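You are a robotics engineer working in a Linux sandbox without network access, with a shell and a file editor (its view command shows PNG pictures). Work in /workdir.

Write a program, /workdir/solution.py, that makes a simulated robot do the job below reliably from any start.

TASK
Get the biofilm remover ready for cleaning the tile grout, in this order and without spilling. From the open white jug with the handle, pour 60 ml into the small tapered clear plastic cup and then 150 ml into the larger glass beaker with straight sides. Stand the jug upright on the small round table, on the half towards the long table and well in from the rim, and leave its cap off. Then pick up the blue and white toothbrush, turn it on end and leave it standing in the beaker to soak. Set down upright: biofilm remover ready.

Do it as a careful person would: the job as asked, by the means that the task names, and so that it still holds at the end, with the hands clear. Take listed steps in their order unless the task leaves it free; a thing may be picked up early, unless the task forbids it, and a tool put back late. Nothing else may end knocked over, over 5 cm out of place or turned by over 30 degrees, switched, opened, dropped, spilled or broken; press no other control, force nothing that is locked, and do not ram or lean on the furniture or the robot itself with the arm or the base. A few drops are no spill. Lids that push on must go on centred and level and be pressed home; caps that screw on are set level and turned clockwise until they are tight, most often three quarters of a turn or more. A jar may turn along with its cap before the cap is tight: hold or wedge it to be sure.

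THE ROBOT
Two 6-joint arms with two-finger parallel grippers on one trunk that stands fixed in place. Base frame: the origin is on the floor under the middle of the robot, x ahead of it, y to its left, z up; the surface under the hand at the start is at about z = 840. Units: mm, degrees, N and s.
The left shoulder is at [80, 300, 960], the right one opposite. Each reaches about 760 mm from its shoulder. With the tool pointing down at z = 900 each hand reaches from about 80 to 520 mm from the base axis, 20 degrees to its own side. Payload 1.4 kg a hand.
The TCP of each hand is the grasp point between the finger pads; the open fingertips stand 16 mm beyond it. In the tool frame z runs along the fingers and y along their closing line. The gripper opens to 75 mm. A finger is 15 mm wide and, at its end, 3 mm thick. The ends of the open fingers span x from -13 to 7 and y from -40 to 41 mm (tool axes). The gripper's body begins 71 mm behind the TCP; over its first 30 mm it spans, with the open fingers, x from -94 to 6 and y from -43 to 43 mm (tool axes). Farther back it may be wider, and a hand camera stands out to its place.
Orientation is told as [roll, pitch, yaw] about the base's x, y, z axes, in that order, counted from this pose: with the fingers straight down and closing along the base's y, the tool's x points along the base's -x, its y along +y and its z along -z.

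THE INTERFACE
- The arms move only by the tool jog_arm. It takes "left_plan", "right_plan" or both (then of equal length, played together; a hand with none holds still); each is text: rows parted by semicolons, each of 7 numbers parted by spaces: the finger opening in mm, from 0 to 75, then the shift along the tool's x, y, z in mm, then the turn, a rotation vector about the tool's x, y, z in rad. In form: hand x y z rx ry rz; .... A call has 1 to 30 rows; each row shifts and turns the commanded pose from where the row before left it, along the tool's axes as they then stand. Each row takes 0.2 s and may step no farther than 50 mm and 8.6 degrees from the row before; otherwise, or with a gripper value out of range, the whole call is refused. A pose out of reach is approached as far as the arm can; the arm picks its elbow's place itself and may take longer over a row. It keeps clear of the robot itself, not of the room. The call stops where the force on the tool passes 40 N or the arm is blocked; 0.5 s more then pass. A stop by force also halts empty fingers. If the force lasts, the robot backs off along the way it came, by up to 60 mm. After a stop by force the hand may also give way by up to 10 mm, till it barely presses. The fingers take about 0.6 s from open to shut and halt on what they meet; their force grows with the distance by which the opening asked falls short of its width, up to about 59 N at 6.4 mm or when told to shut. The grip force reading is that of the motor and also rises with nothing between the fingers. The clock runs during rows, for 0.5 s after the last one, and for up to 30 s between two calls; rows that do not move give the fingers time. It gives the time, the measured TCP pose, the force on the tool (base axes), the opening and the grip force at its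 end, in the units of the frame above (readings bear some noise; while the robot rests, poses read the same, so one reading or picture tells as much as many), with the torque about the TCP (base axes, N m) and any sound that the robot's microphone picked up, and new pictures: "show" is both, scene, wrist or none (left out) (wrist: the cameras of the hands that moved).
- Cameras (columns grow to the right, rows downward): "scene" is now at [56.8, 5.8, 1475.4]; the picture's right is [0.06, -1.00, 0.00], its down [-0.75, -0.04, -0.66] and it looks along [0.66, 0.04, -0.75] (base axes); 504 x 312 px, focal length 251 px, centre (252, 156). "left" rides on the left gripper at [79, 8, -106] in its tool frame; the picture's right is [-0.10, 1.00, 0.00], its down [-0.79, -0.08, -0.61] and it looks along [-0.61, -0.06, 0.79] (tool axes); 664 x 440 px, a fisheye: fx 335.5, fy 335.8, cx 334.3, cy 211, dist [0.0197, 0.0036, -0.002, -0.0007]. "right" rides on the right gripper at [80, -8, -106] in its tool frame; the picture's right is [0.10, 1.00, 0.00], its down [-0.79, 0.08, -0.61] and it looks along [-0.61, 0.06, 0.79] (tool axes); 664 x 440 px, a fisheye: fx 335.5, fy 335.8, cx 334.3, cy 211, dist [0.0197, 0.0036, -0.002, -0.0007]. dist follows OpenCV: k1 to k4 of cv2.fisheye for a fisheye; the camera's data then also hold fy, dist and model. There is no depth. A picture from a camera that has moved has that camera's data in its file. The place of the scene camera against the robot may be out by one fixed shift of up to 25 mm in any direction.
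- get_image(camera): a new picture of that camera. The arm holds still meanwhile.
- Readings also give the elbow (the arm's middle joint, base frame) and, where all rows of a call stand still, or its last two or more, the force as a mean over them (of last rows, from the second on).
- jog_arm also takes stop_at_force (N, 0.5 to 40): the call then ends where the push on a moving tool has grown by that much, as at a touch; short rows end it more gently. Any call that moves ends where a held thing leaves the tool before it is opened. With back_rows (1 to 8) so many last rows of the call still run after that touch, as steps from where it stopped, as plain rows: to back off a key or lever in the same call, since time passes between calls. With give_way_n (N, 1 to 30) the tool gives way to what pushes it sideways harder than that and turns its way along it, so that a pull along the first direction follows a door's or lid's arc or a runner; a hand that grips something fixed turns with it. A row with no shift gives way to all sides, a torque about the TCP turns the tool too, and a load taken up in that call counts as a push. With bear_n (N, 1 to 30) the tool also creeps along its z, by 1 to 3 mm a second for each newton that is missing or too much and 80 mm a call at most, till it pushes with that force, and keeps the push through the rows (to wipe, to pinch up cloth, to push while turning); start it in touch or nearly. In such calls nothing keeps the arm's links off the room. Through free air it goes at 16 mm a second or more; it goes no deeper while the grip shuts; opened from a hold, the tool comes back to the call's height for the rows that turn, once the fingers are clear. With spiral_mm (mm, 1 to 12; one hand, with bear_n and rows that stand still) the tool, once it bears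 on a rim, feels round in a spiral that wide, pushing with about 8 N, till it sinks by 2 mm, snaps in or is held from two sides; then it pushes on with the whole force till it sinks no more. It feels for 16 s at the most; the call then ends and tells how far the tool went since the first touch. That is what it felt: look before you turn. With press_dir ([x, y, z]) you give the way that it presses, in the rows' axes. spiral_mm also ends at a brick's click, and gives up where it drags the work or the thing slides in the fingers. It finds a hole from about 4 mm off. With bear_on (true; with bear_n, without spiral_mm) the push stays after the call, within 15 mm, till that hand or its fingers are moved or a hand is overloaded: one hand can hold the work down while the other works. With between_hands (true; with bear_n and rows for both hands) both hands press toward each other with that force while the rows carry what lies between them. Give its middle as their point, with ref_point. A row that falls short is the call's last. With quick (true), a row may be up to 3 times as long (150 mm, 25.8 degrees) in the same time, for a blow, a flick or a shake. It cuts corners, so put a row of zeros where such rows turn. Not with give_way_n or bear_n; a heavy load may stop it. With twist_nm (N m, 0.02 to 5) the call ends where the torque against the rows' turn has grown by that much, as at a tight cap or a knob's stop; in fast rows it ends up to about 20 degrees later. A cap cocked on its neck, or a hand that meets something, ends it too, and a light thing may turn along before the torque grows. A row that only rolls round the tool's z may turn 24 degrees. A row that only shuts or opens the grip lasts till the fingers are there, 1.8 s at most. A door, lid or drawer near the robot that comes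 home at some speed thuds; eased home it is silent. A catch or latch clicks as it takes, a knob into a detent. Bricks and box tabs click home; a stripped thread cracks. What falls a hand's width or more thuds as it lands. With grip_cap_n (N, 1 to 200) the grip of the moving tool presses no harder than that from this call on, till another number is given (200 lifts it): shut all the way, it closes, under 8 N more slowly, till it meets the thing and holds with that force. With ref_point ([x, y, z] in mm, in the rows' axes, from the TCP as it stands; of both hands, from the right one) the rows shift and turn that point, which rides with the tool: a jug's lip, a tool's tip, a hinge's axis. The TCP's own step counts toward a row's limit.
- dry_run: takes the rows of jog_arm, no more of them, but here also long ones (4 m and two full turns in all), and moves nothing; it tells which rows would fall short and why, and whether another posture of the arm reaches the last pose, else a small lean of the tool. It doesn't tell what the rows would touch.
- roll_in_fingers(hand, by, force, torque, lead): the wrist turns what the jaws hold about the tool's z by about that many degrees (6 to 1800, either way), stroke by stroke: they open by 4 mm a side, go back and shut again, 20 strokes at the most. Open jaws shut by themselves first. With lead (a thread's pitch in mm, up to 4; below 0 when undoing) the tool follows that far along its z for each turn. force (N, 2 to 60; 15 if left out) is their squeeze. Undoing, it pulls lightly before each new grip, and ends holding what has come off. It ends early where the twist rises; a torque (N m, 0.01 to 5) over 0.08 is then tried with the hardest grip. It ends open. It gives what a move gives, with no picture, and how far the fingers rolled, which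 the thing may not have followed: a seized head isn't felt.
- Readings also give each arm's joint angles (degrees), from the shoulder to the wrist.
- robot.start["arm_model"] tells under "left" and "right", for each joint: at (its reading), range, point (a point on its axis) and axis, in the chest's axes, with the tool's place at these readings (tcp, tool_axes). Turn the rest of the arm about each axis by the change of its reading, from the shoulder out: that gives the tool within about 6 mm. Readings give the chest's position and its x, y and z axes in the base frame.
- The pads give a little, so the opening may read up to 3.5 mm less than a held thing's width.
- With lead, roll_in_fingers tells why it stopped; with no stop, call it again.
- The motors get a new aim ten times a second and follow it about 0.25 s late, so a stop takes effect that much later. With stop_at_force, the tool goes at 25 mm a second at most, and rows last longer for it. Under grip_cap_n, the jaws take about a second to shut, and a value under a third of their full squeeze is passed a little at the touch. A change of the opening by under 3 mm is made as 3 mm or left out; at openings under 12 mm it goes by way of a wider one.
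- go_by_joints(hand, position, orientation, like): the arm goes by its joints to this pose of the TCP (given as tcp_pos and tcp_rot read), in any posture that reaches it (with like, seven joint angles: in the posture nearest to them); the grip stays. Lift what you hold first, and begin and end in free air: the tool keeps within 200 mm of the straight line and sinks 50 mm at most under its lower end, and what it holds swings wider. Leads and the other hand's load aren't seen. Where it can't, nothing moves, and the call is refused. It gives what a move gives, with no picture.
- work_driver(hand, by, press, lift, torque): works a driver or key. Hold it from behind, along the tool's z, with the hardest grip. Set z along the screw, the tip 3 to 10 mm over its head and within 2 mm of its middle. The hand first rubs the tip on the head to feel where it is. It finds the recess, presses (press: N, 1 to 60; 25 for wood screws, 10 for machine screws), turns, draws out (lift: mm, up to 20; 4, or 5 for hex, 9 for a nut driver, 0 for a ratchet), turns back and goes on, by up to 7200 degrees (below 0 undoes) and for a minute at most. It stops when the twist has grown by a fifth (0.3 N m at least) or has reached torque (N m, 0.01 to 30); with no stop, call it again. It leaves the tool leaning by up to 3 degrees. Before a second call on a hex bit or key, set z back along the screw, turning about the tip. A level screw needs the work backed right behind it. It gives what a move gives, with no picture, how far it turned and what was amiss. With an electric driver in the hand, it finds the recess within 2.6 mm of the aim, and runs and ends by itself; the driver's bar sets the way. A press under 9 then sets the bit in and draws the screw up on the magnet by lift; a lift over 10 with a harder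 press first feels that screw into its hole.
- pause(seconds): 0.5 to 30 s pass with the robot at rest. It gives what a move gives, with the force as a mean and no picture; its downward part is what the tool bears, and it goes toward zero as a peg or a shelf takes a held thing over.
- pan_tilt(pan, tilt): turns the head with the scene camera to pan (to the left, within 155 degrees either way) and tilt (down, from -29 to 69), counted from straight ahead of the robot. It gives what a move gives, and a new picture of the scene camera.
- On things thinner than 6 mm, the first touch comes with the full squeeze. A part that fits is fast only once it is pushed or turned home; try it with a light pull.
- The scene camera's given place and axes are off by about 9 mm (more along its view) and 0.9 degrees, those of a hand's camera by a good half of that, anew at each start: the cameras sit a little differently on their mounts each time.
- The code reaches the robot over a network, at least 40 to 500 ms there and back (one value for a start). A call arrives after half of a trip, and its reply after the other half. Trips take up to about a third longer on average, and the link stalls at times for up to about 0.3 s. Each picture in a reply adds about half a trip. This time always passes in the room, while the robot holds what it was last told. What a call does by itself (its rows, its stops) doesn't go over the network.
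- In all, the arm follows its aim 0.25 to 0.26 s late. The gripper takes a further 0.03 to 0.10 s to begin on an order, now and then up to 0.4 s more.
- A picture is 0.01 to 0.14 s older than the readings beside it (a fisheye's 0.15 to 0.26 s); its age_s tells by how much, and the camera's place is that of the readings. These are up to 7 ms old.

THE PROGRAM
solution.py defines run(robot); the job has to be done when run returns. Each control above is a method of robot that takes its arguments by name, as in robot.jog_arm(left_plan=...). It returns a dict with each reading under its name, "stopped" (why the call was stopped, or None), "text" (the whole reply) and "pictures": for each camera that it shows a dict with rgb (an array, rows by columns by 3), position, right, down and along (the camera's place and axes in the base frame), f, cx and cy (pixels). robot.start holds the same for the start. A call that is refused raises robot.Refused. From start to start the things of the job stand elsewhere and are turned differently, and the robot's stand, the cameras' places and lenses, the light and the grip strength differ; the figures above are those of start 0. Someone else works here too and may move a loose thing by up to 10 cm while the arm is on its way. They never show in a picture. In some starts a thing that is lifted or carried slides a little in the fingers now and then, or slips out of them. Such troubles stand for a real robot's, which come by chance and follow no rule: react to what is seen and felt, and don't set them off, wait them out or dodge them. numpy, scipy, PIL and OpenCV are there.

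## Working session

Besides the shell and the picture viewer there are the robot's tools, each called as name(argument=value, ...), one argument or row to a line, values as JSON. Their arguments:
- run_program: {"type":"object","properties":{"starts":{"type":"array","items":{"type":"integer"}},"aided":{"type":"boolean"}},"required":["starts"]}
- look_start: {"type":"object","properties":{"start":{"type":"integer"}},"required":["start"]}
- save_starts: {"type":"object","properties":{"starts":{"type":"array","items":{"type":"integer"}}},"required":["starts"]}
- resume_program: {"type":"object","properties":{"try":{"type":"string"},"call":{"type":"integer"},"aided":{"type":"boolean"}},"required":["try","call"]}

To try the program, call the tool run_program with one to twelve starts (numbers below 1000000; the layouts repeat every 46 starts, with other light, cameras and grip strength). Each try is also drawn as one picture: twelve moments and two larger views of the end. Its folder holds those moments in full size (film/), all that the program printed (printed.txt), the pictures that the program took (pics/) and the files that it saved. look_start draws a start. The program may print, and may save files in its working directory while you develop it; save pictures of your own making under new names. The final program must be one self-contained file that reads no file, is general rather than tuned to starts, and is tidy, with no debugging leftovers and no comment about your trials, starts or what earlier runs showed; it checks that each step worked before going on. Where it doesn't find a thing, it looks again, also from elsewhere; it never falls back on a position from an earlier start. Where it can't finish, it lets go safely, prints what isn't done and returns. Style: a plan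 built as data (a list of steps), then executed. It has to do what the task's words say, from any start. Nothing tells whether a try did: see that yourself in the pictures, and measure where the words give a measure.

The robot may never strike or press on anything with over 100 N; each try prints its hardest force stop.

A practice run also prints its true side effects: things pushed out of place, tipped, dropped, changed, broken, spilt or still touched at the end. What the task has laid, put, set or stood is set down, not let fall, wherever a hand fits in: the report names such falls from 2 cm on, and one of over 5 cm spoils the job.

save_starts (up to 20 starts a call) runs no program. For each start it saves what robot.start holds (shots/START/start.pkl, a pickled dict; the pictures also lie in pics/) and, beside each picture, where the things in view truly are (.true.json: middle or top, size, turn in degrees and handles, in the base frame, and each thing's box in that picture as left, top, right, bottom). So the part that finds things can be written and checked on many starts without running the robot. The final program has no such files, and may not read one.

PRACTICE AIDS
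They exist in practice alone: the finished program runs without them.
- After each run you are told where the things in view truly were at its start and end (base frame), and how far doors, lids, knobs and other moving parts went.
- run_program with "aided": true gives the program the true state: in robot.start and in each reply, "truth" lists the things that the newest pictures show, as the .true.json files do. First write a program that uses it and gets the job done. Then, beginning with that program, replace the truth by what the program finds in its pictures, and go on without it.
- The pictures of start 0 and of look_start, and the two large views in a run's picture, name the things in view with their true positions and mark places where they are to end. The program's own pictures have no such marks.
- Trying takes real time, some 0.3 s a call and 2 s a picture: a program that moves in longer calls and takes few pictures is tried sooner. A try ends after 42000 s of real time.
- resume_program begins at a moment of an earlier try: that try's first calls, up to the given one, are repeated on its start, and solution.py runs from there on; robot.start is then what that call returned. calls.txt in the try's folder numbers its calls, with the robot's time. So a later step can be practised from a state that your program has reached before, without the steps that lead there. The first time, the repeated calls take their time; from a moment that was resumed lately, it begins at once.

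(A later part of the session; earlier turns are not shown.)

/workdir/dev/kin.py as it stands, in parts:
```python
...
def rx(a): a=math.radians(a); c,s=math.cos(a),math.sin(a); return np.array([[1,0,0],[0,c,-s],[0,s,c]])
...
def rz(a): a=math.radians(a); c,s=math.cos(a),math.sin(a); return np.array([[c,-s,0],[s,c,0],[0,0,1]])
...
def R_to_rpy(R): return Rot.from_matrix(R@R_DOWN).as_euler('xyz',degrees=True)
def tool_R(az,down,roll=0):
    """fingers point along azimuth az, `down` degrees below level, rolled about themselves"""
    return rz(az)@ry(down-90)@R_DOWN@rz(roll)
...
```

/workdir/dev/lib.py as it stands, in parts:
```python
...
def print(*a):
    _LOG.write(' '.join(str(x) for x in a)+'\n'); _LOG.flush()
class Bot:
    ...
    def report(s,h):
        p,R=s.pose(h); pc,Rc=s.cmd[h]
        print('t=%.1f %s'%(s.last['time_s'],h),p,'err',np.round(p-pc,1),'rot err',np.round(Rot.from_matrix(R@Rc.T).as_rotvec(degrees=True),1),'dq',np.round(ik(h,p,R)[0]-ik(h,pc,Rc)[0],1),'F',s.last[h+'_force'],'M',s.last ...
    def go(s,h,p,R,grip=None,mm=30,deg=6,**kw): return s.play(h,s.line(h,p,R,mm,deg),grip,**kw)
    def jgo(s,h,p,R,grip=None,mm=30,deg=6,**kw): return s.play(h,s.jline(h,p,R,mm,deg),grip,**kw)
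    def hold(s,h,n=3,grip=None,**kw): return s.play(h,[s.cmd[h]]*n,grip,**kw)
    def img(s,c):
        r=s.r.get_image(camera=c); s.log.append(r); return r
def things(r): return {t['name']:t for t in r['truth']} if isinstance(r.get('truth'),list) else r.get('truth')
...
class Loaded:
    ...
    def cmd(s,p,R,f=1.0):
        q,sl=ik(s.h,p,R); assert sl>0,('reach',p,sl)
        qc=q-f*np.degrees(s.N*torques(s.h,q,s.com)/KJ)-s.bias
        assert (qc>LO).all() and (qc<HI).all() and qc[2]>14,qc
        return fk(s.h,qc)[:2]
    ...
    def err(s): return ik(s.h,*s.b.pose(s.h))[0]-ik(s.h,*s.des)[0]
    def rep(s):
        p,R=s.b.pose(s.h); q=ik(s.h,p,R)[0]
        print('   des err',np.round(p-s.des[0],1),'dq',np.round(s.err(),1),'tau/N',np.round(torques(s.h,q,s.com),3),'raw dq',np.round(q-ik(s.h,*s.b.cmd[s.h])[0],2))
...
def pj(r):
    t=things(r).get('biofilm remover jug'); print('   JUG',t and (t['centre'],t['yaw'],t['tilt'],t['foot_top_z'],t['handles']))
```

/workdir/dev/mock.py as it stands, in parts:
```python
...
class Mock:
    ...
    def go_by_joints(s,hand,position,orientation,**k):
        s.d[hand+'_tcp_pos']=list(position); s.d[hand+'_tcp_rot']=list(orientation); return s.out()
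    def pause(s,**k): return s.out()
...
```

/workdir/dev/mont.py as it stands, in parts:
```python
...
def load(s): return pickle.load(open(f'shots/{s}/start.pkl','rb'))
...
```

```bash
cd /workdir; ls; ls dev runs; cat dev/kin.py; cat dev/lib.py
```

```text
dev
pics
runs
shots
solution.py
start0
dev:
build.sh
e1.py
e10.py
e2.py
e3.py
e4.py
e5.py
e6.py
e7.py
e8.py
e9.py
g.png
grid.py
kin.py
lib.py
m1.png
mock.py
mont.py
show.sh
summ.py
t.py
z.png

runs:
005_start0
006_start5
007_start5
008_start5
009_start5
010_start5
011_start11
011_start32
011_start37
011_start5
012_start37
013_start37
014_start37
015_start11
015_start37
016_start11
016_start32
016_start37
017_start37
import math
import numpy as np
import cv2
from scipy.spatial.transform import Rotation as Rot

R_DOWN = np.diag([-1.0, 1.0, -1.0])
def rx(a): a=math.radians(a); c,s=math.cos(a),math.sin(a); return np.array([[1,0,0],[0,c,-s],[0,s,c]])
def ry(a): a=math.radians(a); c,s=math.cos(a),math.sin(a); return np.array([[c,0,s],[0,1,0],[-s,0,c]])
def rz(a): a=math.radians(a); c,s=math.cos(a),math.sin(a); return np.array([[c,-s,0],[s,c,0],[0,0,1]])
def rpy_to_R(r): return rz(r[2])@ry(r[1])@rx(r[0])@R_DOWN
def R_to_rpy(R): return Rot.from_matrix(R@R_DOWN).as_euler('xyz',degrees=True)
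def tool_R(az,down,roll=0):
    """fingers point along azimuth az, `down` degrees below level, rolled about themselves"""
    return rz(az)@ry(down-90)@R_DOWN@rz(roll)
BASE={'left':np.array([60.,300.,960.]),'right':np.array([60.,-300.,960.])}
L1,L2,OFF,L3,WX,WZ=264.0,252.2,13.77,74.0,44.0,166.3
LO=np.array([-148,-88,2,-88,-88,-118.]);HI=np.array([148,118,175,88,88,118.])
def fk(hand,q):
    """q: yaw(left +), shoulder, elbow, wrist pitch, wrist yaw, roll (about tool z)"""
    Y=rz(q[0]); s=BASE[hand]+Y@[20,0,0]
    e=s+Y@ry(q[1])@[0,0,L1]; w=e+Y@ry(q[1]+q[2]-OFF)@[0,0,L2]
    A=Y@ry(q[1]+q[2]+q[3]); W=w+A@[0,0,L3]
    R=A@rx(q[4])@rz(q[5])
    return W+R@[WX,0,WZ],R,(s,e,w,W)
def ik(hand,p,R):
    W=np.asarray(p,float)-R@[WX,0,WZ]-BASE[hand]
    q1=math.degrees(math.atan2(W[1],W[0])); M=rz(-q1)@R
    q5=math.degrees(math.asin(max(-1,min(1,-M[1,2])))); S=math.degrees(math.atan2(M[0,2],M[2,2]))
    if S<-60: S+=360
    q6=math.degrees(math.atan2(M[1,0],M[1,1]))
    r=math.hypot(W[0],W[1])-20-L3*math.sin(math.radians(S)); z=W[2]-L3*math.cos(math.radians(S))
    d=math.hypot(r,z); c=(d*d-L1*L1-L2*L2)/(2*L1*L2)
    b=math.acos(max(-1,min(1,c)))
    q2=math.degrees(math.atan2(r,z)-math.atan2(L2*math.sin(b),L1+L2*math.cos(b))); q3=math.degrees(b)+OFF
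    q=np.array([q1,q2,q3,S-q2-q3,q5,q6])
    return q,L1+L2-d
def q_of(hand,j):
    sg=1 if hand=='right' else -1
    return np.array([sg*j[0],j[1],j[3],j[4],sg*(j[5]-90),sg*j[6]])
def margin(hand,p,R):
    q,sl=ik(hand,p,R)
    return min(np.min(q-LO),np.min(HI-q)),sl
import pickle, json, os, threading
_wd=threading.Timer(900,lambda: os._exit(3)); _wd.daemon=True; _wd.start()
_LOG=open('log.txt','w')
def print(*a):
    _LOG.write(' '.join(str(x) for x in a)+'\n'); _LOG.flush()
class Bot:
    def __init__(s, robot):
        s.r = robot; s.last = robot.start; s.log=[]
        s.cmd = {h: s.pose(h) for h in ('left','right')}
        s.grip = {h: 75.0 for h in ('left','right')}
    def pose(s,h): return np.array(s.last[h+'_tcp_pos'],float), rpy_to_R(s.last[h+'_tcp_rot'])
    def rows(s,h,poses,grip):
        p,R = s.cmd[h]; out=[]
        for i,(p2,R2) in enumerate(poses):
            d=R.T@(p2-p); w=Rot.from_matrix(R.T@R2).as_rotvec()
            out.append('%.1f %.3f %.3f %.3f %.5f %.5f %.5f'%(grip,*d,*w)); p,R=p2,R2
        return ';'.join(out)
    def line(s,h,p2,R2,mm=30,deg=6,n=None):
        m,sl=margin(h,p2,R2)
        assert m>0 and sl>0,('unreachable',h,p2,m,sl)
        p,R=s.cmd[h]; p2=np.asarray(p2,float); w=Rot.from_matrix(R.T@R2).as_rotvec()
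        n=n or max(1,math.ceil(np.linalg.norm(p2-p)/mm),math.ceil(math.degrees(np.linalg.norm(w))/deg))
        return [(p+(p2-p)*k/n,R@Rot.from_rotvec(w*k/n).as_matrix()) for k in range(1,n+1)]
    def jline(s,h,p2,R2,mm=30,deg=6):
        q0=ik(h,*s.cmd[h])[0]; q1=ik(h,p2,R2)[0]
        m,sl=margin(h,p2,R2)
        assert m>0 and sl>0,('unreachable',h,p2,m,sl)
        for n in range(1,120):
            P=[s.cmd[h]]+[fk(h,q0+(q1-q0)*k/n)[:2] for k in range(1,n)]+[(np.asarray(p2,float),R2)]
            if all(np.linalg.norm(a[0]-b[0])<=mm and math.degrees(Rot.from_matrix(a[1].T@b[1]).magnitude())<=deg for a,b in zip(P,P[1:])): return P[1:]
        raise RuntimeError('no path')
    def play(s,h,poses,grip=None,**kw):
        if grip is not None: s.grip[h]=grip
        show=kw.pop('show',None)
        for i in range(0,len(poses),30):
            part=poses[i:i+30]
            k=dict(kw)
            if show and i+30>=len(poses): k['show']=show
            s.last=s.r.jog_arm(**{h+'_plan':s.rows(h,part,s.grip[h])},**k)
            s.cmd[h]=part[-1]
            if s.last['stopped']:
                print('STOPPED',s.last['stopped']); s.cmd[h]=s.pose(h); break
        s.report(h)
        return s.last
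    def report(s,h):
        p,R=s.pose(h); pc,Rc=s.cmd[h]
        print('t=%.1f %s'%(s.last['time_s'],h),p,'err',np.round(p-pc,1),'rot err',np.round(Rot.from_matrix(R@Rc.T).as_rotvec(degrees=True),1),'dq',np.round(ik(h,p,R)[0]-ik(h,pc,Rc)[0],1),'F',s.last[h+'_force'],'M',s.last[h+'_moment'],'w',s.last[h+'_width'],s.last[h+'_finger_force'])
    def go(s,h,p,R,grip=None,mm=30,deg=6,**kw): return s.play(h,s.line(h,p,R,mm,deg),grip,**kw)
    def jgo(s,h,p,R,grip=None,mm=30,deg=6,**kw): return s.play(h,s.jline(h,p,R,mm,deg),grip,**kw)
    def hold(s,h,n=3,grip=None,**kw): return s.play(h,[s.cmd[h]]*n,grip,**kw)
    def img(s,c):
        r=s.r.get_image(camera=c); s.log.append(r); return r
def things(r): return {t['name']:t for t in r['truth']} if isinstance(r.get('truth'),list) else r.get('truth')
KJ=np.array([80,80,80,10,10,10.])
def torques(h,q,com):
    p,R,(s,e,w,W)=fk(h,q); c=p+R@com; Y=rz(q[0]); A=Y@ry(q[1]+q[2]+q[3]); F=np.array([0,0,-1.])
    ax=[np.array([0,0,1.]),Y[:,1],Y[:,1],Y[:,1],A[:,0],R[:,2]]; pt=[BASE[h],s,e,w,W,W]
    return np.array([a@np.cross((c-o)/1000,F) for a,o in zip(ax,pt)])
class Loaded:
    def __init__(s,b,h,com,N=8.0):
        s.b,s.h,s.com,s.N=b,h,com,N; s.bias=np.zeros(6); s.des=b.pose(h)
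    def cmd(s,p,R,f=1.0):
        q,sl=ik(s.h,p,R); assert sl>0,('reach',p,sl)
        qc=q-f*np.degrees(s.N*torques(s.h,q,s.com)/KJ)-s.bias
        assert (qc>LO).all() and (qc<HI).all() and qc[2]>14,qc
        return fk(s.h,qc)[:2]
    def path(s,P,ramp=False,**kw):
        s.b.play(s.h,[s.cmd(p,R,(i+1)/len(P) if ramp else 1) for i,(p,R) in enumerate(P)],**kw); s.des=P[-1]; s.rep()
    def err(s): return ik(s.h,*s.b.pose(s.h))[0]-ik(s.h,*s.des)[0]
    def rep(s):
        p,R=s.b.pose(s.h); q=ik(s.h,p,R)[0]
        print('   des err',np.round(p-s.des[0],1),'dq',np.round(s.err(),1),'tau/N',np.round(torques(s.h,q,s.com),3),'raw dq',np.round(q-ik(s.h,*s.b.cmd[s.h])[0],2))
    def fix(s,g=0.8,**kw): s.bias+=g*s.err(); s.path([s.des]*2,**kw)
def interp(a,b,n):
    w=Rot.from_matrix(a[1].T@b[1]).as_rotvec()
    return [(a[0]+(b[0]-a[0])*k/n,a[1]@Rot.from_rotvec(w*k/n).as_matrix()) for k in range(1,n+1)]
def pj(r):
    t=things(r).get('biofilm remover jug'); print('   JUG',t and (t['centre'],t['yaw'],t['tilt'],t['foot_top_z'],t['handles']))
```

```bash
cd /workdir; cat dev/e10.py; cat dev/build.sh dev/mock.py dev/show.sh dev/grid.py; cat dev/e4.py
```

```text
def run(robot):
    b=Bot(robot)
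    b.go('right',[330,-320,980],b.cmd['right'][1])
    T=things(b.img('scene'))
    j=T['biofilm remover jug']; c=np.array(j['centre']); c[2]=840; hd=j['yaw']+180
    hd=(hd+180)%360-180
    G=(np.array([-40,0,112.]),tool_R(0,15))
    def tool(pj,Rj): return pj+Rj@G[0],Rj@G[1]
    Rj=rz(hd); p,R=tool(c,Rj)
    b.jgo('right',p-Rj@[100,0,-20],R,grip=75)
    b.go('right',p-Rj@[55,0,0],R)
    b.go('right',p,R,mm=10)
    b.hold('right',6,grip=0,show='scene'); pj(b.last)
    L=Loaded(b,'right',G[1].T@(np.array([0,0,65.])-G[0]),N=9.5)
    pc,Rc=L.cmd(p+[0,0,50],R)
    print('## by joints')
    try:
        b.last=robot.go_by_joints(hand='right',position=[float(x) for x in pc],orientation=[float(x) for x in R_to_rpy(Rc)])
        b.cmd['right']=(pc,Rc); print('## ',b.last['stopped'],b.last['text'][:200].replace('\n',' | ')); b.report('right'); pj(b.img('scene'))
        b.last=robot.pause(seconds=2); b.report('right'); pj(b.img('scene'))
    except robot.Refused as e: print('## refused',e)
    for dz in (0,3,10):
        print('## jog',dz); b.go('right',b.cmd['right'][0]+[0,0,dz],b.cmd['right'][1],n=None) if False else b.play('right',[(b.cmd['right'][0]+[0,0,dz],b.cmd['right'][1])]); pj(b.img('scene'))
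    b.go('right',p,R,mm=20,deg=3)
    print('## bear')
    up=[float(x) for x in R.T@[0,0,1]]
    for k in range(3):
        b.hold('right',20,bear_n=12,press_dir=up); print('## ',b.last['text'][:200].replace('\n',' | ')); pj(b.img('scene'))
#!/bin/bash
cd /workdir; cat dev/kin.py dev/lib.py dev/$1 > solution.py
(cd /tmp; timeout 60 python3 /workdir/dev/mock.py $2 2>&1 | grep -E "MOCK|Error|line" | tail -12)
"""kinematic stand-in for the robot: catches exceptions and endless loops before a real try"""
import sys,pickle,json,copy,importlib.util
sys.path.insert(0,'/workdir/dev')
from kin import *
class Refused(Exception): pass
class Mock:
    Refused=Refused
    def __init__(s,st):
        s.start=pickle.load(open(f'/workdir/shots/{st}/start.pkl','rb')); th={}
        for c in ['scene','left','right']:
            for t in json.load(open(f'/workdir/shots/{st}/pics/000_{c}.true.json'))['things']: th.setdefault(t['name'],t)
        s.start['truth']=list(th.values()); s.d=copy.deepcopy(s.start); s.n=0
    def out(s):
        s.n+=1; assert s.n<3000; s.d['time_s']+=1; r=dict(s.d); r['text']='mock'; return r
    def jog_arm(s,left_plan=None,right_plan=None,**k):
        for h,pl in (('left',left_plan),('right',right_plan)):
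            if not pl: continue
            p=np.array(s.d[h+'_tcp_pos']);R=rpy_to_R(s.d[h+'_tcp_rot']); rows=pl.split(';'); assert len(rows)<=30
            for row in rows:
                v=np.array(row.split(),float); assert np.linalg.norm(v[1:4])<=50 and np.linalg.norm(v[4:])<=0.151,row
                p=p+R@v[1:4]; R=R@Rot.from_rotvec(v[4:]).as_matrix()
                m,sl=margin(h,p,R)
                if m<0 or sl<0: print('MOCK out of reach',h,p.round(),round(m,1),round(sl,1))
            s.d[h+'_tcp_pos']=list(np.round(p,2)); s.d[h+'_tcp_rot']=list(R_to_rpy(R)); s.d[h+'_width']=v[0]
        return s.out()
    def go_by_joints(s,hand,position,orientation,**k):
        s.d[hand+'_tcp_pos']=list(position); s.d[hand+'_tcp_rot']=list(orientation); return s.out()
    def pause(s,**k): return s.out()
    def get_image(s,**k): return s.out()
    def pan_tilt(s,**k): return s.out()
if __name__=='__main__':
    sp=importlib.util.spec_from_file_location('sol','/workdir/solution.py'); m=importlib.util.module_from_spec(sp); sp.loader.exec_module(m)
    m.run(Mock(int(sys.argv[1]))); print('MOCK OK')
#!/bin/bash
grep -E "^t=|STOP|JUG|##|des err" $1/log.txt | sed 's/rot err \[[^]]*\]//; s/M \[[^]]*\]//; s/right//; s/tau.*//; s/  */ /g' | cut -c1-150
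import sys,cv2,numpy as np
out=sys.argv[1]; nc=int(sys.argv[2]); sc=float(sys.argv[3]); ims=[]
for f in sys.argv[4:]:
    im=cv2.imread(f)
    if 'left' in f or 'right' in f: im=im[::-1,::-1].copy()
    im=cv2.resize(im,(int(664*sc),int(440*sc)),interpolation=cv2.INTER_CUBIC if sc>=1 else cv2.INTER_AREA)
    cv2.putText(im,f.split('/')[-1][:-4],(5,18),0,0.5,(255,255,0),1); ims.append(im)
while len(ims)%nc: ims.append(ims[0]*0)
cv2.imwrite(out,np.vstack([np.hstack(ims[i:i+nc]) for i in range(0,len(ims),nc)]))
def run(robot):
    b=Bot(robot); T=things(robot.start)
    j=T['biofilm remover jug']; c=np.array(j['centre']); c[2]=840; hd=j['yaw']+180
    hd=(hd+180)%360-180
    G=(np.array([-25,0,90.]),tool_R(0,15))
    def tool(pj,Rj): return pj+Rj@G[0],Rj@G[1]
    Rj=rz(hd); p,R=tool(c,Rj)
    b.go('right',[330,-320,960],b.cmd['right'][1])
    b.jgo('right',p-Rj@[110,0,-20],R)
    b.go('left',[390,300,1000],b.cmd['left'][1])
    b.jgo('left',[690,190,960],tool_R(-45,15,70),show='wrist')
    b.go('right',p-Rj@[65,0,0],R)
    b.go('right',p,R,mm=10,stop_at_force=15)
    b.hold('right',6,grip=0)
    L=Loaded(b,'right',G[1].T@(np.array([0,0,65.])-G[0]))
    L.path(interp((p,R),(p+[0,0,10],R),8),ramp=True,show='both'); pj(b.last)
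    L.path(interp(L.des,(p+[0,0,50],R),4),show='both'); pj(b.last)
    L.fix(show='both'); pj(b.last)
    cup=np.array(T['dosing cup']['centre']); psi=-18
    def pose(al,h,back=0):
        Rj=rz(psi)@rx(-al); lip=np.array([42,17,196.])
        return tool(np.array([cup[0],cup[1],840+h])-rz(psi)@[0,8+back,0]-Rj@lip,Rj)
    L.path(interp(L.des,pose(0,260,130),14),show='both'); pj(b.last)
    L.fix()
    L.path([pose(a,260-(260-165)*a/40,130*(1-a/40)) for a in np.linspace(0,40,16)[1:]],show='both'); pj(b.last)
    L.fix(show='both'); pj(b.last); b.img('left')
    for a in range(44,80,3):
        L.path([pose(a-2+k,165-(a-2+k-40)*1.3) for k in range(3)],show='scene'); pj(b.last); b.img('left')
        robot.pause(seconds=2); b.img('left')
```

```bash
cd /workdir; python3 dev/grid.py dev/g.png 2 1.3 start0/pics/000_scene.png shots/5/pics/000_scene.png shots/11/pics/000_scene.png shots/37/pics/000_scene.png; python3 - <<'E'
import json,numpy as np
rows=[]
for s in range(46):
    th={}
    for c in ['scene','left','right']:
        for t in json.load(open(f'/workdir/shots/{s}/pics/000_{c}.true.json'))['things']: th.setdefault(t['name'],t)
    if s==0: print(json.dumps(list(th.values()))[:3500])
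    def g(k):
        for n,t in th.items():
            if k in n: return t
    j,c,b,tb=g('jug'),g('dosing cup'),g('beaker'),g('toothbrush')
    f=lambda t:(None if t is None else [round(x) for x in t['centre'][:2]])
    print(s,'jug',f(j),None if j is None else round((j['yaw']+360)%360-180),'cup',f(c),'beaker',f(b),'tb',f(tb),None if tb is None else round(tb['yaw']))
E
```

```text
[{"name": "biofilm remover jug", "centre": [578.0, -127.0, 938.0], "size": [127.0, 64.0, 196.0], "yaw": -16.0, "tilt": 0, "foot_top_z": [840.0, 1035.0], "handles": [[605.0, -134.0, 1022.0]], "box": [292, 108, 325, 181]}, {"name": "dosing cup", "centre": [705.0, -16.0, 874.0], "size": [60.0, 60.0, 68.0], "yaw": 128.0, "tilt": 0, "foot_top_z": [840.0, 908.0], "box": [261, 116, 279, 141]}, {"name": "lab beaker", "centre": [621.0, 32.0, 887.0], "size": [75.0, 71.0, 95.0], "yaw": 135.0, "tilt": 0, "foot_top_z": [840.0, 935.0], "box": [243, 125, 266, 162]}, {"name": "round table end", "top": [730.0, -158.0, 840.0], "size": [400.0, 280.0], "yaw": 135.0}, {"name": "toothbrush", "centre": [516.0, -49.0, 848.0], "size": [190.0, 15.0, 17.0], "yaw": -135.0, "tilt": 0, "foot_top_z": [840.0, 857.0], "handles": [[543.0, -23.0, 844.0]], "box": [258, 161, 306, 201]}, {"name": "jug cap", "centre": [594.0, -297.0, 851.0], "size": [44.0, 44.0, 22.0], "yaw": 135.0, "tilt": 0, "foot_top_z": [840.0, 861.0], "box": [351, 153, 367, 168]}, {"name": "stirring rod", "centre": [665.0, 396.0, 843.0], "size": [250.0, 7.0, 7.0], "yaw": 143.0, "tilt": 0, "foot_top_z": [840.0, 847.0], "box": [118, 122, 179, 163]}, {"name": "measuring jug", "centre": [403.0, 615.0, 912.0], "size": [173.0, 120.0, 145.0], "yaw": 155.0, "tilt": 0, "foot_top_z": [840.0, 985.0], "handles": [[330.0, 649.0, 920.0]], "box": [49, 174, 70, 210]}, {"name":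 "pail handle", "centre": [756.0, -271.0, 912.0], "handles": [[745.0, -282.0, 901.0]], "moves": "turns", "axis": [-0.71, 0.71, 0.0], "pivot": [823.0, -204.0, 980.0], "now": -0.0, "shut_open": [0.0, 251.0], "box": [304, 94, 358, 123]}, {"name": "meter hood", "centre": [625.0, 639.0, 904.0], "handles": [[653.0, 668.0, 915.0]], "moves": "turns", "axis": [0.71, -0.71, 0.0], "pivot": [598.0, 612.0, 877.0], "now": -0.0, "shut_open": [0.0, 105.0]}, {"name": "tablet pail", "centre": [823.0, -204.0, 930.0], "size": [221.0, 215.0, 180.0], "yaw": 135.0, "tilt": 0, "foot_top_z": [840.0, 1020.0], "box": [295, 78, 361, 132]}]
0 jug [578, -127] 164 cup [705, -16] beaker [621, 32] tb [516, -49] -135
1 jug [541, -148] -162 cup [681, -30] beaker [621, 32] tb [516, -49] -135
2 jug [595, -163] -177 cup [783, -58] beaker [656, -4] tb [552, -85] -135
3 jug [660, -152] 172 cup [744, -40] beaker [692, 32] tb [587, -49] -135
4 jug [612, -193] 71 cup [733, -132] beaker [656, -4] tb [552, -85] -135
5 jug [585, -158] 30 cup [699, -42] beaker [621, 32] tb [504, -101] -136
6 jug [695, -138] 39 cup [785, -49] beaker [656, -4] tb [552, -85] -135
7 jug [600, -136] -70 cup [684, -63] beaker [621, 32] tb [498, -87] -137
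8 jug [643, -199] -130 cup [773, -88] beaker [621, -39] tb [524, -145] 40
9 jug [636, -55] 145 cup [783, 26] beaker [656, 67] tb [552, -14] -135
10 jug [572, -86] -47 cup [629, -14] beaker [621, 102] tb [516, 21] -135
11 jug [658, -156] 7 cup [774, -72] beaker [692, 32] tb [578, -69] 43
12 jug [541, -128] 33 cup [704, -86] beaker [621, 32] tb [516, -49] -135
13 jug [639, -146] -135 cup [759, -46] beaker [656, -4] tb [557, -110] 35
14 jug [650, -182] 85 cup [760, -80] beaker [656, -4] tb [552, -85] -135
15 jug [624, -144] 101 cup [751, -69] beaker [656, -4] tb [552, -85] -135
16 jug [610, -250] -140 cup [692, -120] beaker [621, -39] tb [544, -166] 49
17 jug [594, -185] -137 cup [702, -66] beaker [621, 32] tb [507, -129] 46
18 jug [553, -182] 43 cup [711, -93] beaker [621, 32] tb [516, -49] -135
19 jug [556, -96] 19 cup [733, 6] beaker [621, 102] tb [516, 21] -135
20 jug [559, -130] 30 cup [730, -52] beaker [621, 32] tb [516, -49] -135
21 jug [578, -163] 60 cup [692, -60] beaker [621, 32] tb [496, -117] 58
22 jug [576, -243] 140 cup [703, -147] beaker [621, -39] tb [507, -165] -144
23 jug [628, -156] 30 cup [717, -25] beaker [621, 32] tb [513, -90] -114
24 jug [542, -172] -61 cup [699, -61] beaker [621, 32] tb [516, -49] -135
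25 jug [567, -75] -113 cup [668, 12] beaker [621, 102] tb [499, -7] 49
26 jug [663, -93] 89 cup [750, 16] beaker [621, 32] tb [506, -74] -138
27 jug [590, -94] -115 cup [735, 25] beaker [621, 102] tb [507, -12] 29
28 jug [585, -136] 107 cup [706, -93] beaker [621, 32] tb [516, -49] -135
29 jug [645, -161] -42 cup [759, -40] beaker [692, 32] tb [587, -49] -135
30 jug [607, -112] -31 cup [757, 14] beaker [621, 32] tb [516, -49] -135
31 jug [521, -136] -123 cup [651, -66] beaker [621, 32] tb [516, -49] -135
32 jug [600, -187] 12 cup [768, -86] beaker [656, -4] tb [552, -85] -135
33 jug [619, -135] 92 cup [758, -24] beaker [621, 32] tb [516, -49] -135
34 jug [551, -155] -78 cup [758, 20] beaker [621, 32] tb [589, -49] -36
35 jug [606, -95] 46 cup [695, 26] beaker [621, 102] tb [465, -75] -140
36 jug [638, -173] 134 cup [774, -18] beaker [656, -4] tb [530, -128] 38
37 jug [621, -140] 22 cup [747, -18] beaker [656, 67] tb [550, -41] 59
38 jug [566, -224] 7 cup [672, -107] beaker [621, -39] tb [500, -144] 50
39 jug [590, -158] 168 cup [756, -28] beaker [621, 32] tb [516, -49] -135
40 jug [544, -80] 55 cup [686, 10] beaker [621, 102] tb [516, 21] -135
41 jug [633, -144] -44 cup [725, -76] beaker [692, 32] tb [587, -49] -135
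42 jug [662, -146] -28 cup [774, -82] beaker [656, -4] tb [561, -184] -42
43 jug [617, -192] 52 cup [704, -84] beaker [656, -4] tb [524, -152] -148
44 jug [595, -148] -162 cup [740, 20] beaker [621, 32] tb [516, -49] -135
45 jug [624, -158] 41 cup [724, -49] beaker [656, 67] tb [556, -46] -145
```

View /workdir/dev/g.png

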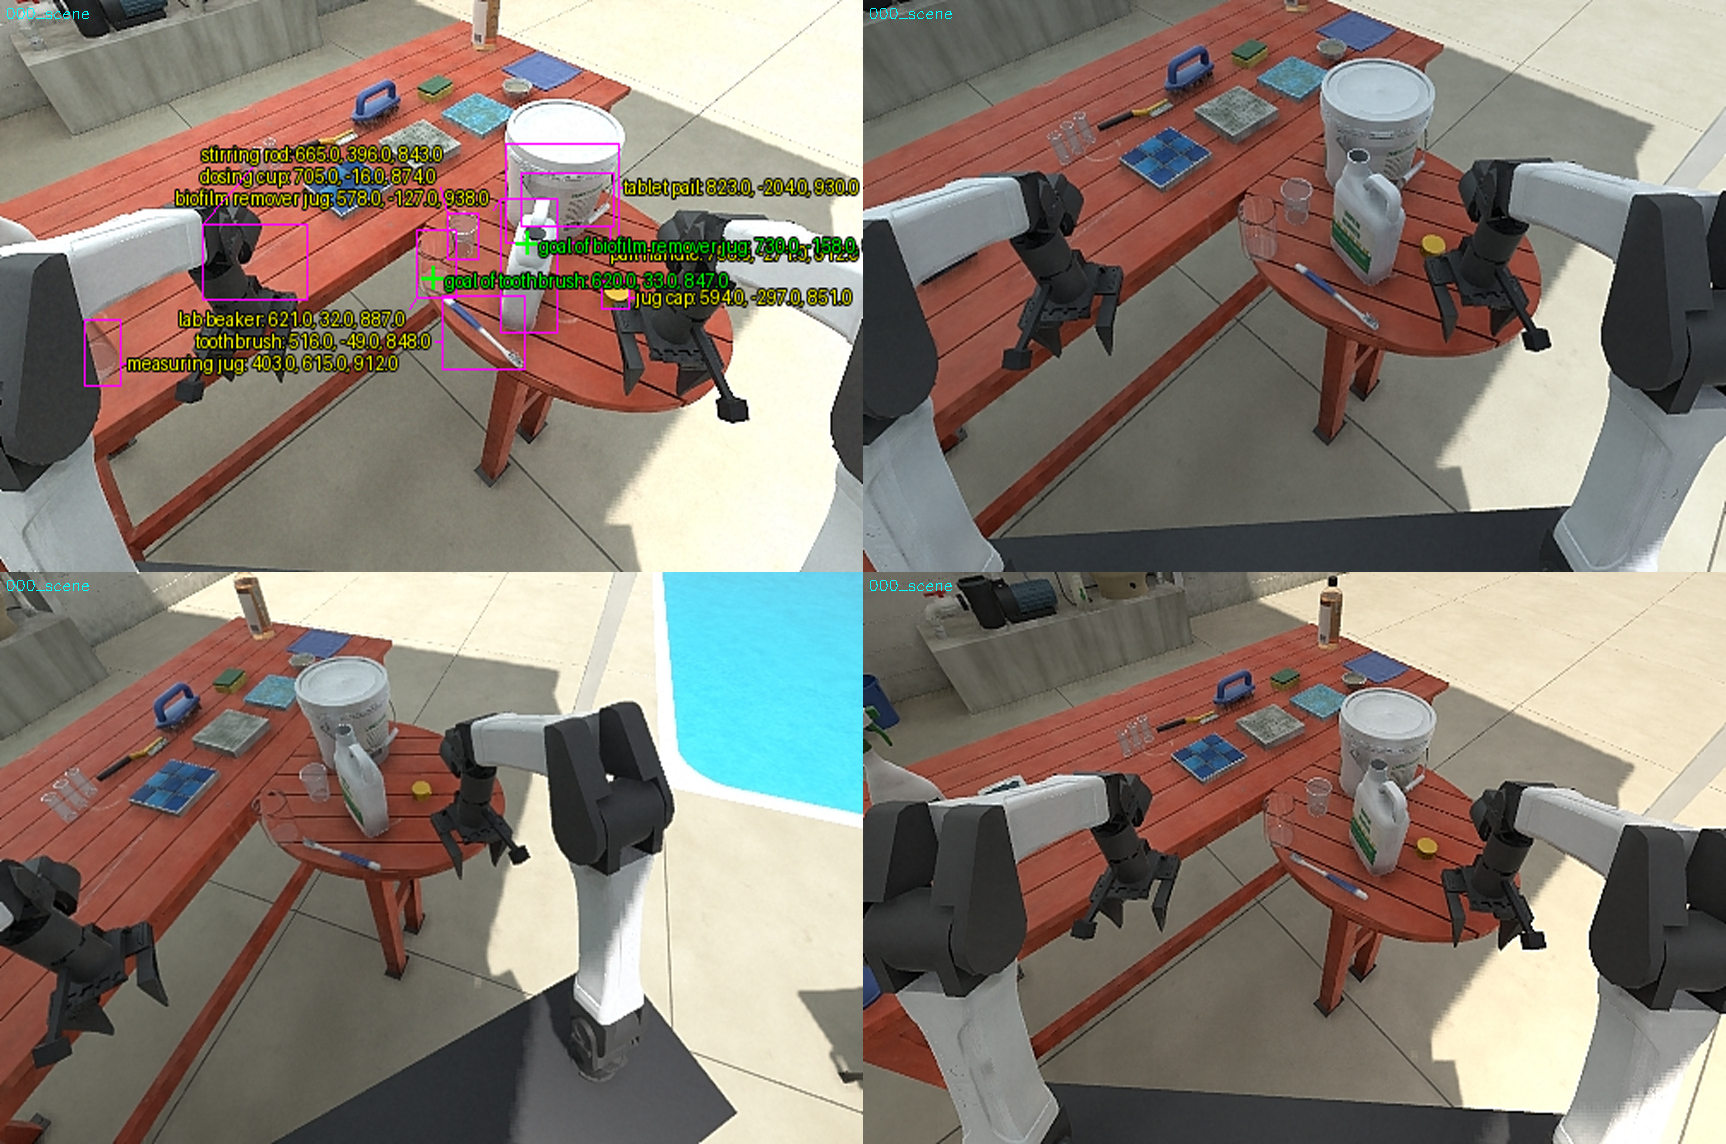

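```bash
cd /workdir
cat >> dev/lib.py <<'E'
def gbj(b,h,pc,Rc):
    t0=b.last['time_s']
    try:
        b.last=b.r.go_by_joints(hand=h,position=[float(x) for x in pc],orientation=[float(x) for x in R_to_rpy(Rc)])
        b.cmd[h]=(pc,Rc)
        if b.last['stopped']: print('## STOPPED',b.last['stopped'])
    except b.r.Refused as e: print('## refused',e)
def lgo(L,p,R):
    gbj(L.b,L.h,*L.cmd(p,R)); L.des=(p,R); L.b.report(L.h); L.rep()
def cam_pose(h,pos,az,down):
    R=tool_R(az,down); return np.array(pos,float)-R@[79,8 if h=='left' else -8,-106],R
E
cat > dev/e11.py <<'E'
def run(robot):
    b=Bot(robot)
    b.go('right',[330,-320,980],b.cmd['right'][1])
    b.go('left',[330,330,980],b.cmd['left'][1])
    T=things(b.img('scene'))
    j=T['biofilm remover jug']; c=np.array(j['centre']); c[2]=840; hd=j['yaw']+180
    hd=(hd+180)%360-180
    V=np.array(T['lab beaker']['centre']); V[2]=840
    b.jgo('left',*cam_pose('left',V+rz(130)@[230,0,90],-50,25),show='wrist')
    G=(np.array([-40,0,112.]),tool_R(0,15))
    def tool(pj,Rj): return pj+Rj@G[0],Rj@G[1]
    Rj=rz(hd); p,R=tool(c,Rj)
    b.jgo('right',p-Rj@[100,0,-20],R,grip=75)
    b.go('right',p-Rj@[55,0,0],R)
    b.go('right',p,R,mm=10)
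    b.hold('right',6,grip=0,show='both'); pj(b.last)
    L=Loaded(b,'right',G[1].T@(np.array([0,0,65.])-G[0]),N=9.5)
    lgo(L,p+[0,0,50],R); pj(b.img('scene'))
    psi=15
    def pose(al,h,back=0):
        Rj=rz(psi)@rx(-al); lip=np.array([42,17,196.])
        return tool(V+[0,0,h]-rz(psi)@[0,8+back,0]-Rj@lip,Rj)
    lgo(L,*pose(0,250,90)); pj(b.img('scene'))
    L.bias+=0.8*L.err()
    lgo(L,*pose(20,225,45)); pj(b.img('scene'))
    L.bias+=0.5*L.err()
    lgo(L,*pose(35,195,10)); pj(b.img('scene'))
    for a in range(40,84,2):
        print('## a',a)
        lgo(L,*pose(a,max(130,185-(a-40)*1.6)))
        r=b.img('left'); pj(r)
        b.last=robot.pause(seconds=1.5); r=b.img('left'); print('## ',things(r).get('lab beaker'))
        if a%8==0: b.img('scene'); b.img('right')
    print(b.last['text'])
    lgo(L,*pose(50,170)); lgo(L,*pose(0,250,90)); b.img('left')
    lgo(L,p+[0,0,50],R); lgo(L,p,R); gbj(b,'right',p,R); b.hold('right',4,grip=75,show='both')
E
dev/build.sh e11.py 19
```

```text
MOCK OK
```

run_program(
  starts=[19],
  aided=true,
)

```text
start 19: the program did not end by itself; ended at 98 s after 103 calls; force stops 0; side effects: jug tipped; jug is still touched; picture: runs/018_start19/film.png
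truly, at the start (base frame, mm): biofilm remover jug middle [556.0, -96.0, 938.0], turned -161.0 degrees; dosing cup middle [733.0, 6.0, 874.0], turned 156.0 degrees; lab beaker middle [621.0, 102.0, 887.0], turned 135.0 degrees; round table end top [730.0, -87.0, 840.0], turned 135.0 degrees; toothbrush middle [516.0, 21.0, 848.0], turned -135.0 degrees; jug cap middle [594.0, -226.0, 851.0], turned 135.0 degrees; stirring rod middle [665.0, 467.0, 843.0], turned 143.0 degrees; pail handle middle [756.0, -201.0, 912.0], turned to -0.0 degrees (shut 0.0, open 251.0)
truly, at the end (base frame, mm): biofilm remover jug middle [616.0, -11.0, 961.0], turned -164.0 degrees; dosing cup middle [733.0, 6.0, 874.0], turned 156.0 degrees; lab beaker middle [621.0, 102.0, 887.0], turned 135.0 degrees; round table end top [730.0, -87.0, 840.0], turned 135.0 degrees; toothbrush middle [516.0, 21.0, 848.0], turned -135.0 degrees; jug cap middle [594.0, -226.0, 851.0], turned 135.0 degrees; pail handle middle [756.0, -201.0, 912.0], turned to -0.0 degrees (shut 0.0, open 251.0); tablet pail middle [823.0, -133.0, 930.0], turned 135.0 degrees; pail lid middle [823.0, -133.0, 1015.0], turned 135.0 degrees; tile sample middle [884.0, 318.0, 849.0], turned 137.0 degrees
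truly, parts that move: pail handle turns from 0 (shut) to 251 (open) degrees: -0 at the start, -0 to -0 on the way, -0 at the end
```

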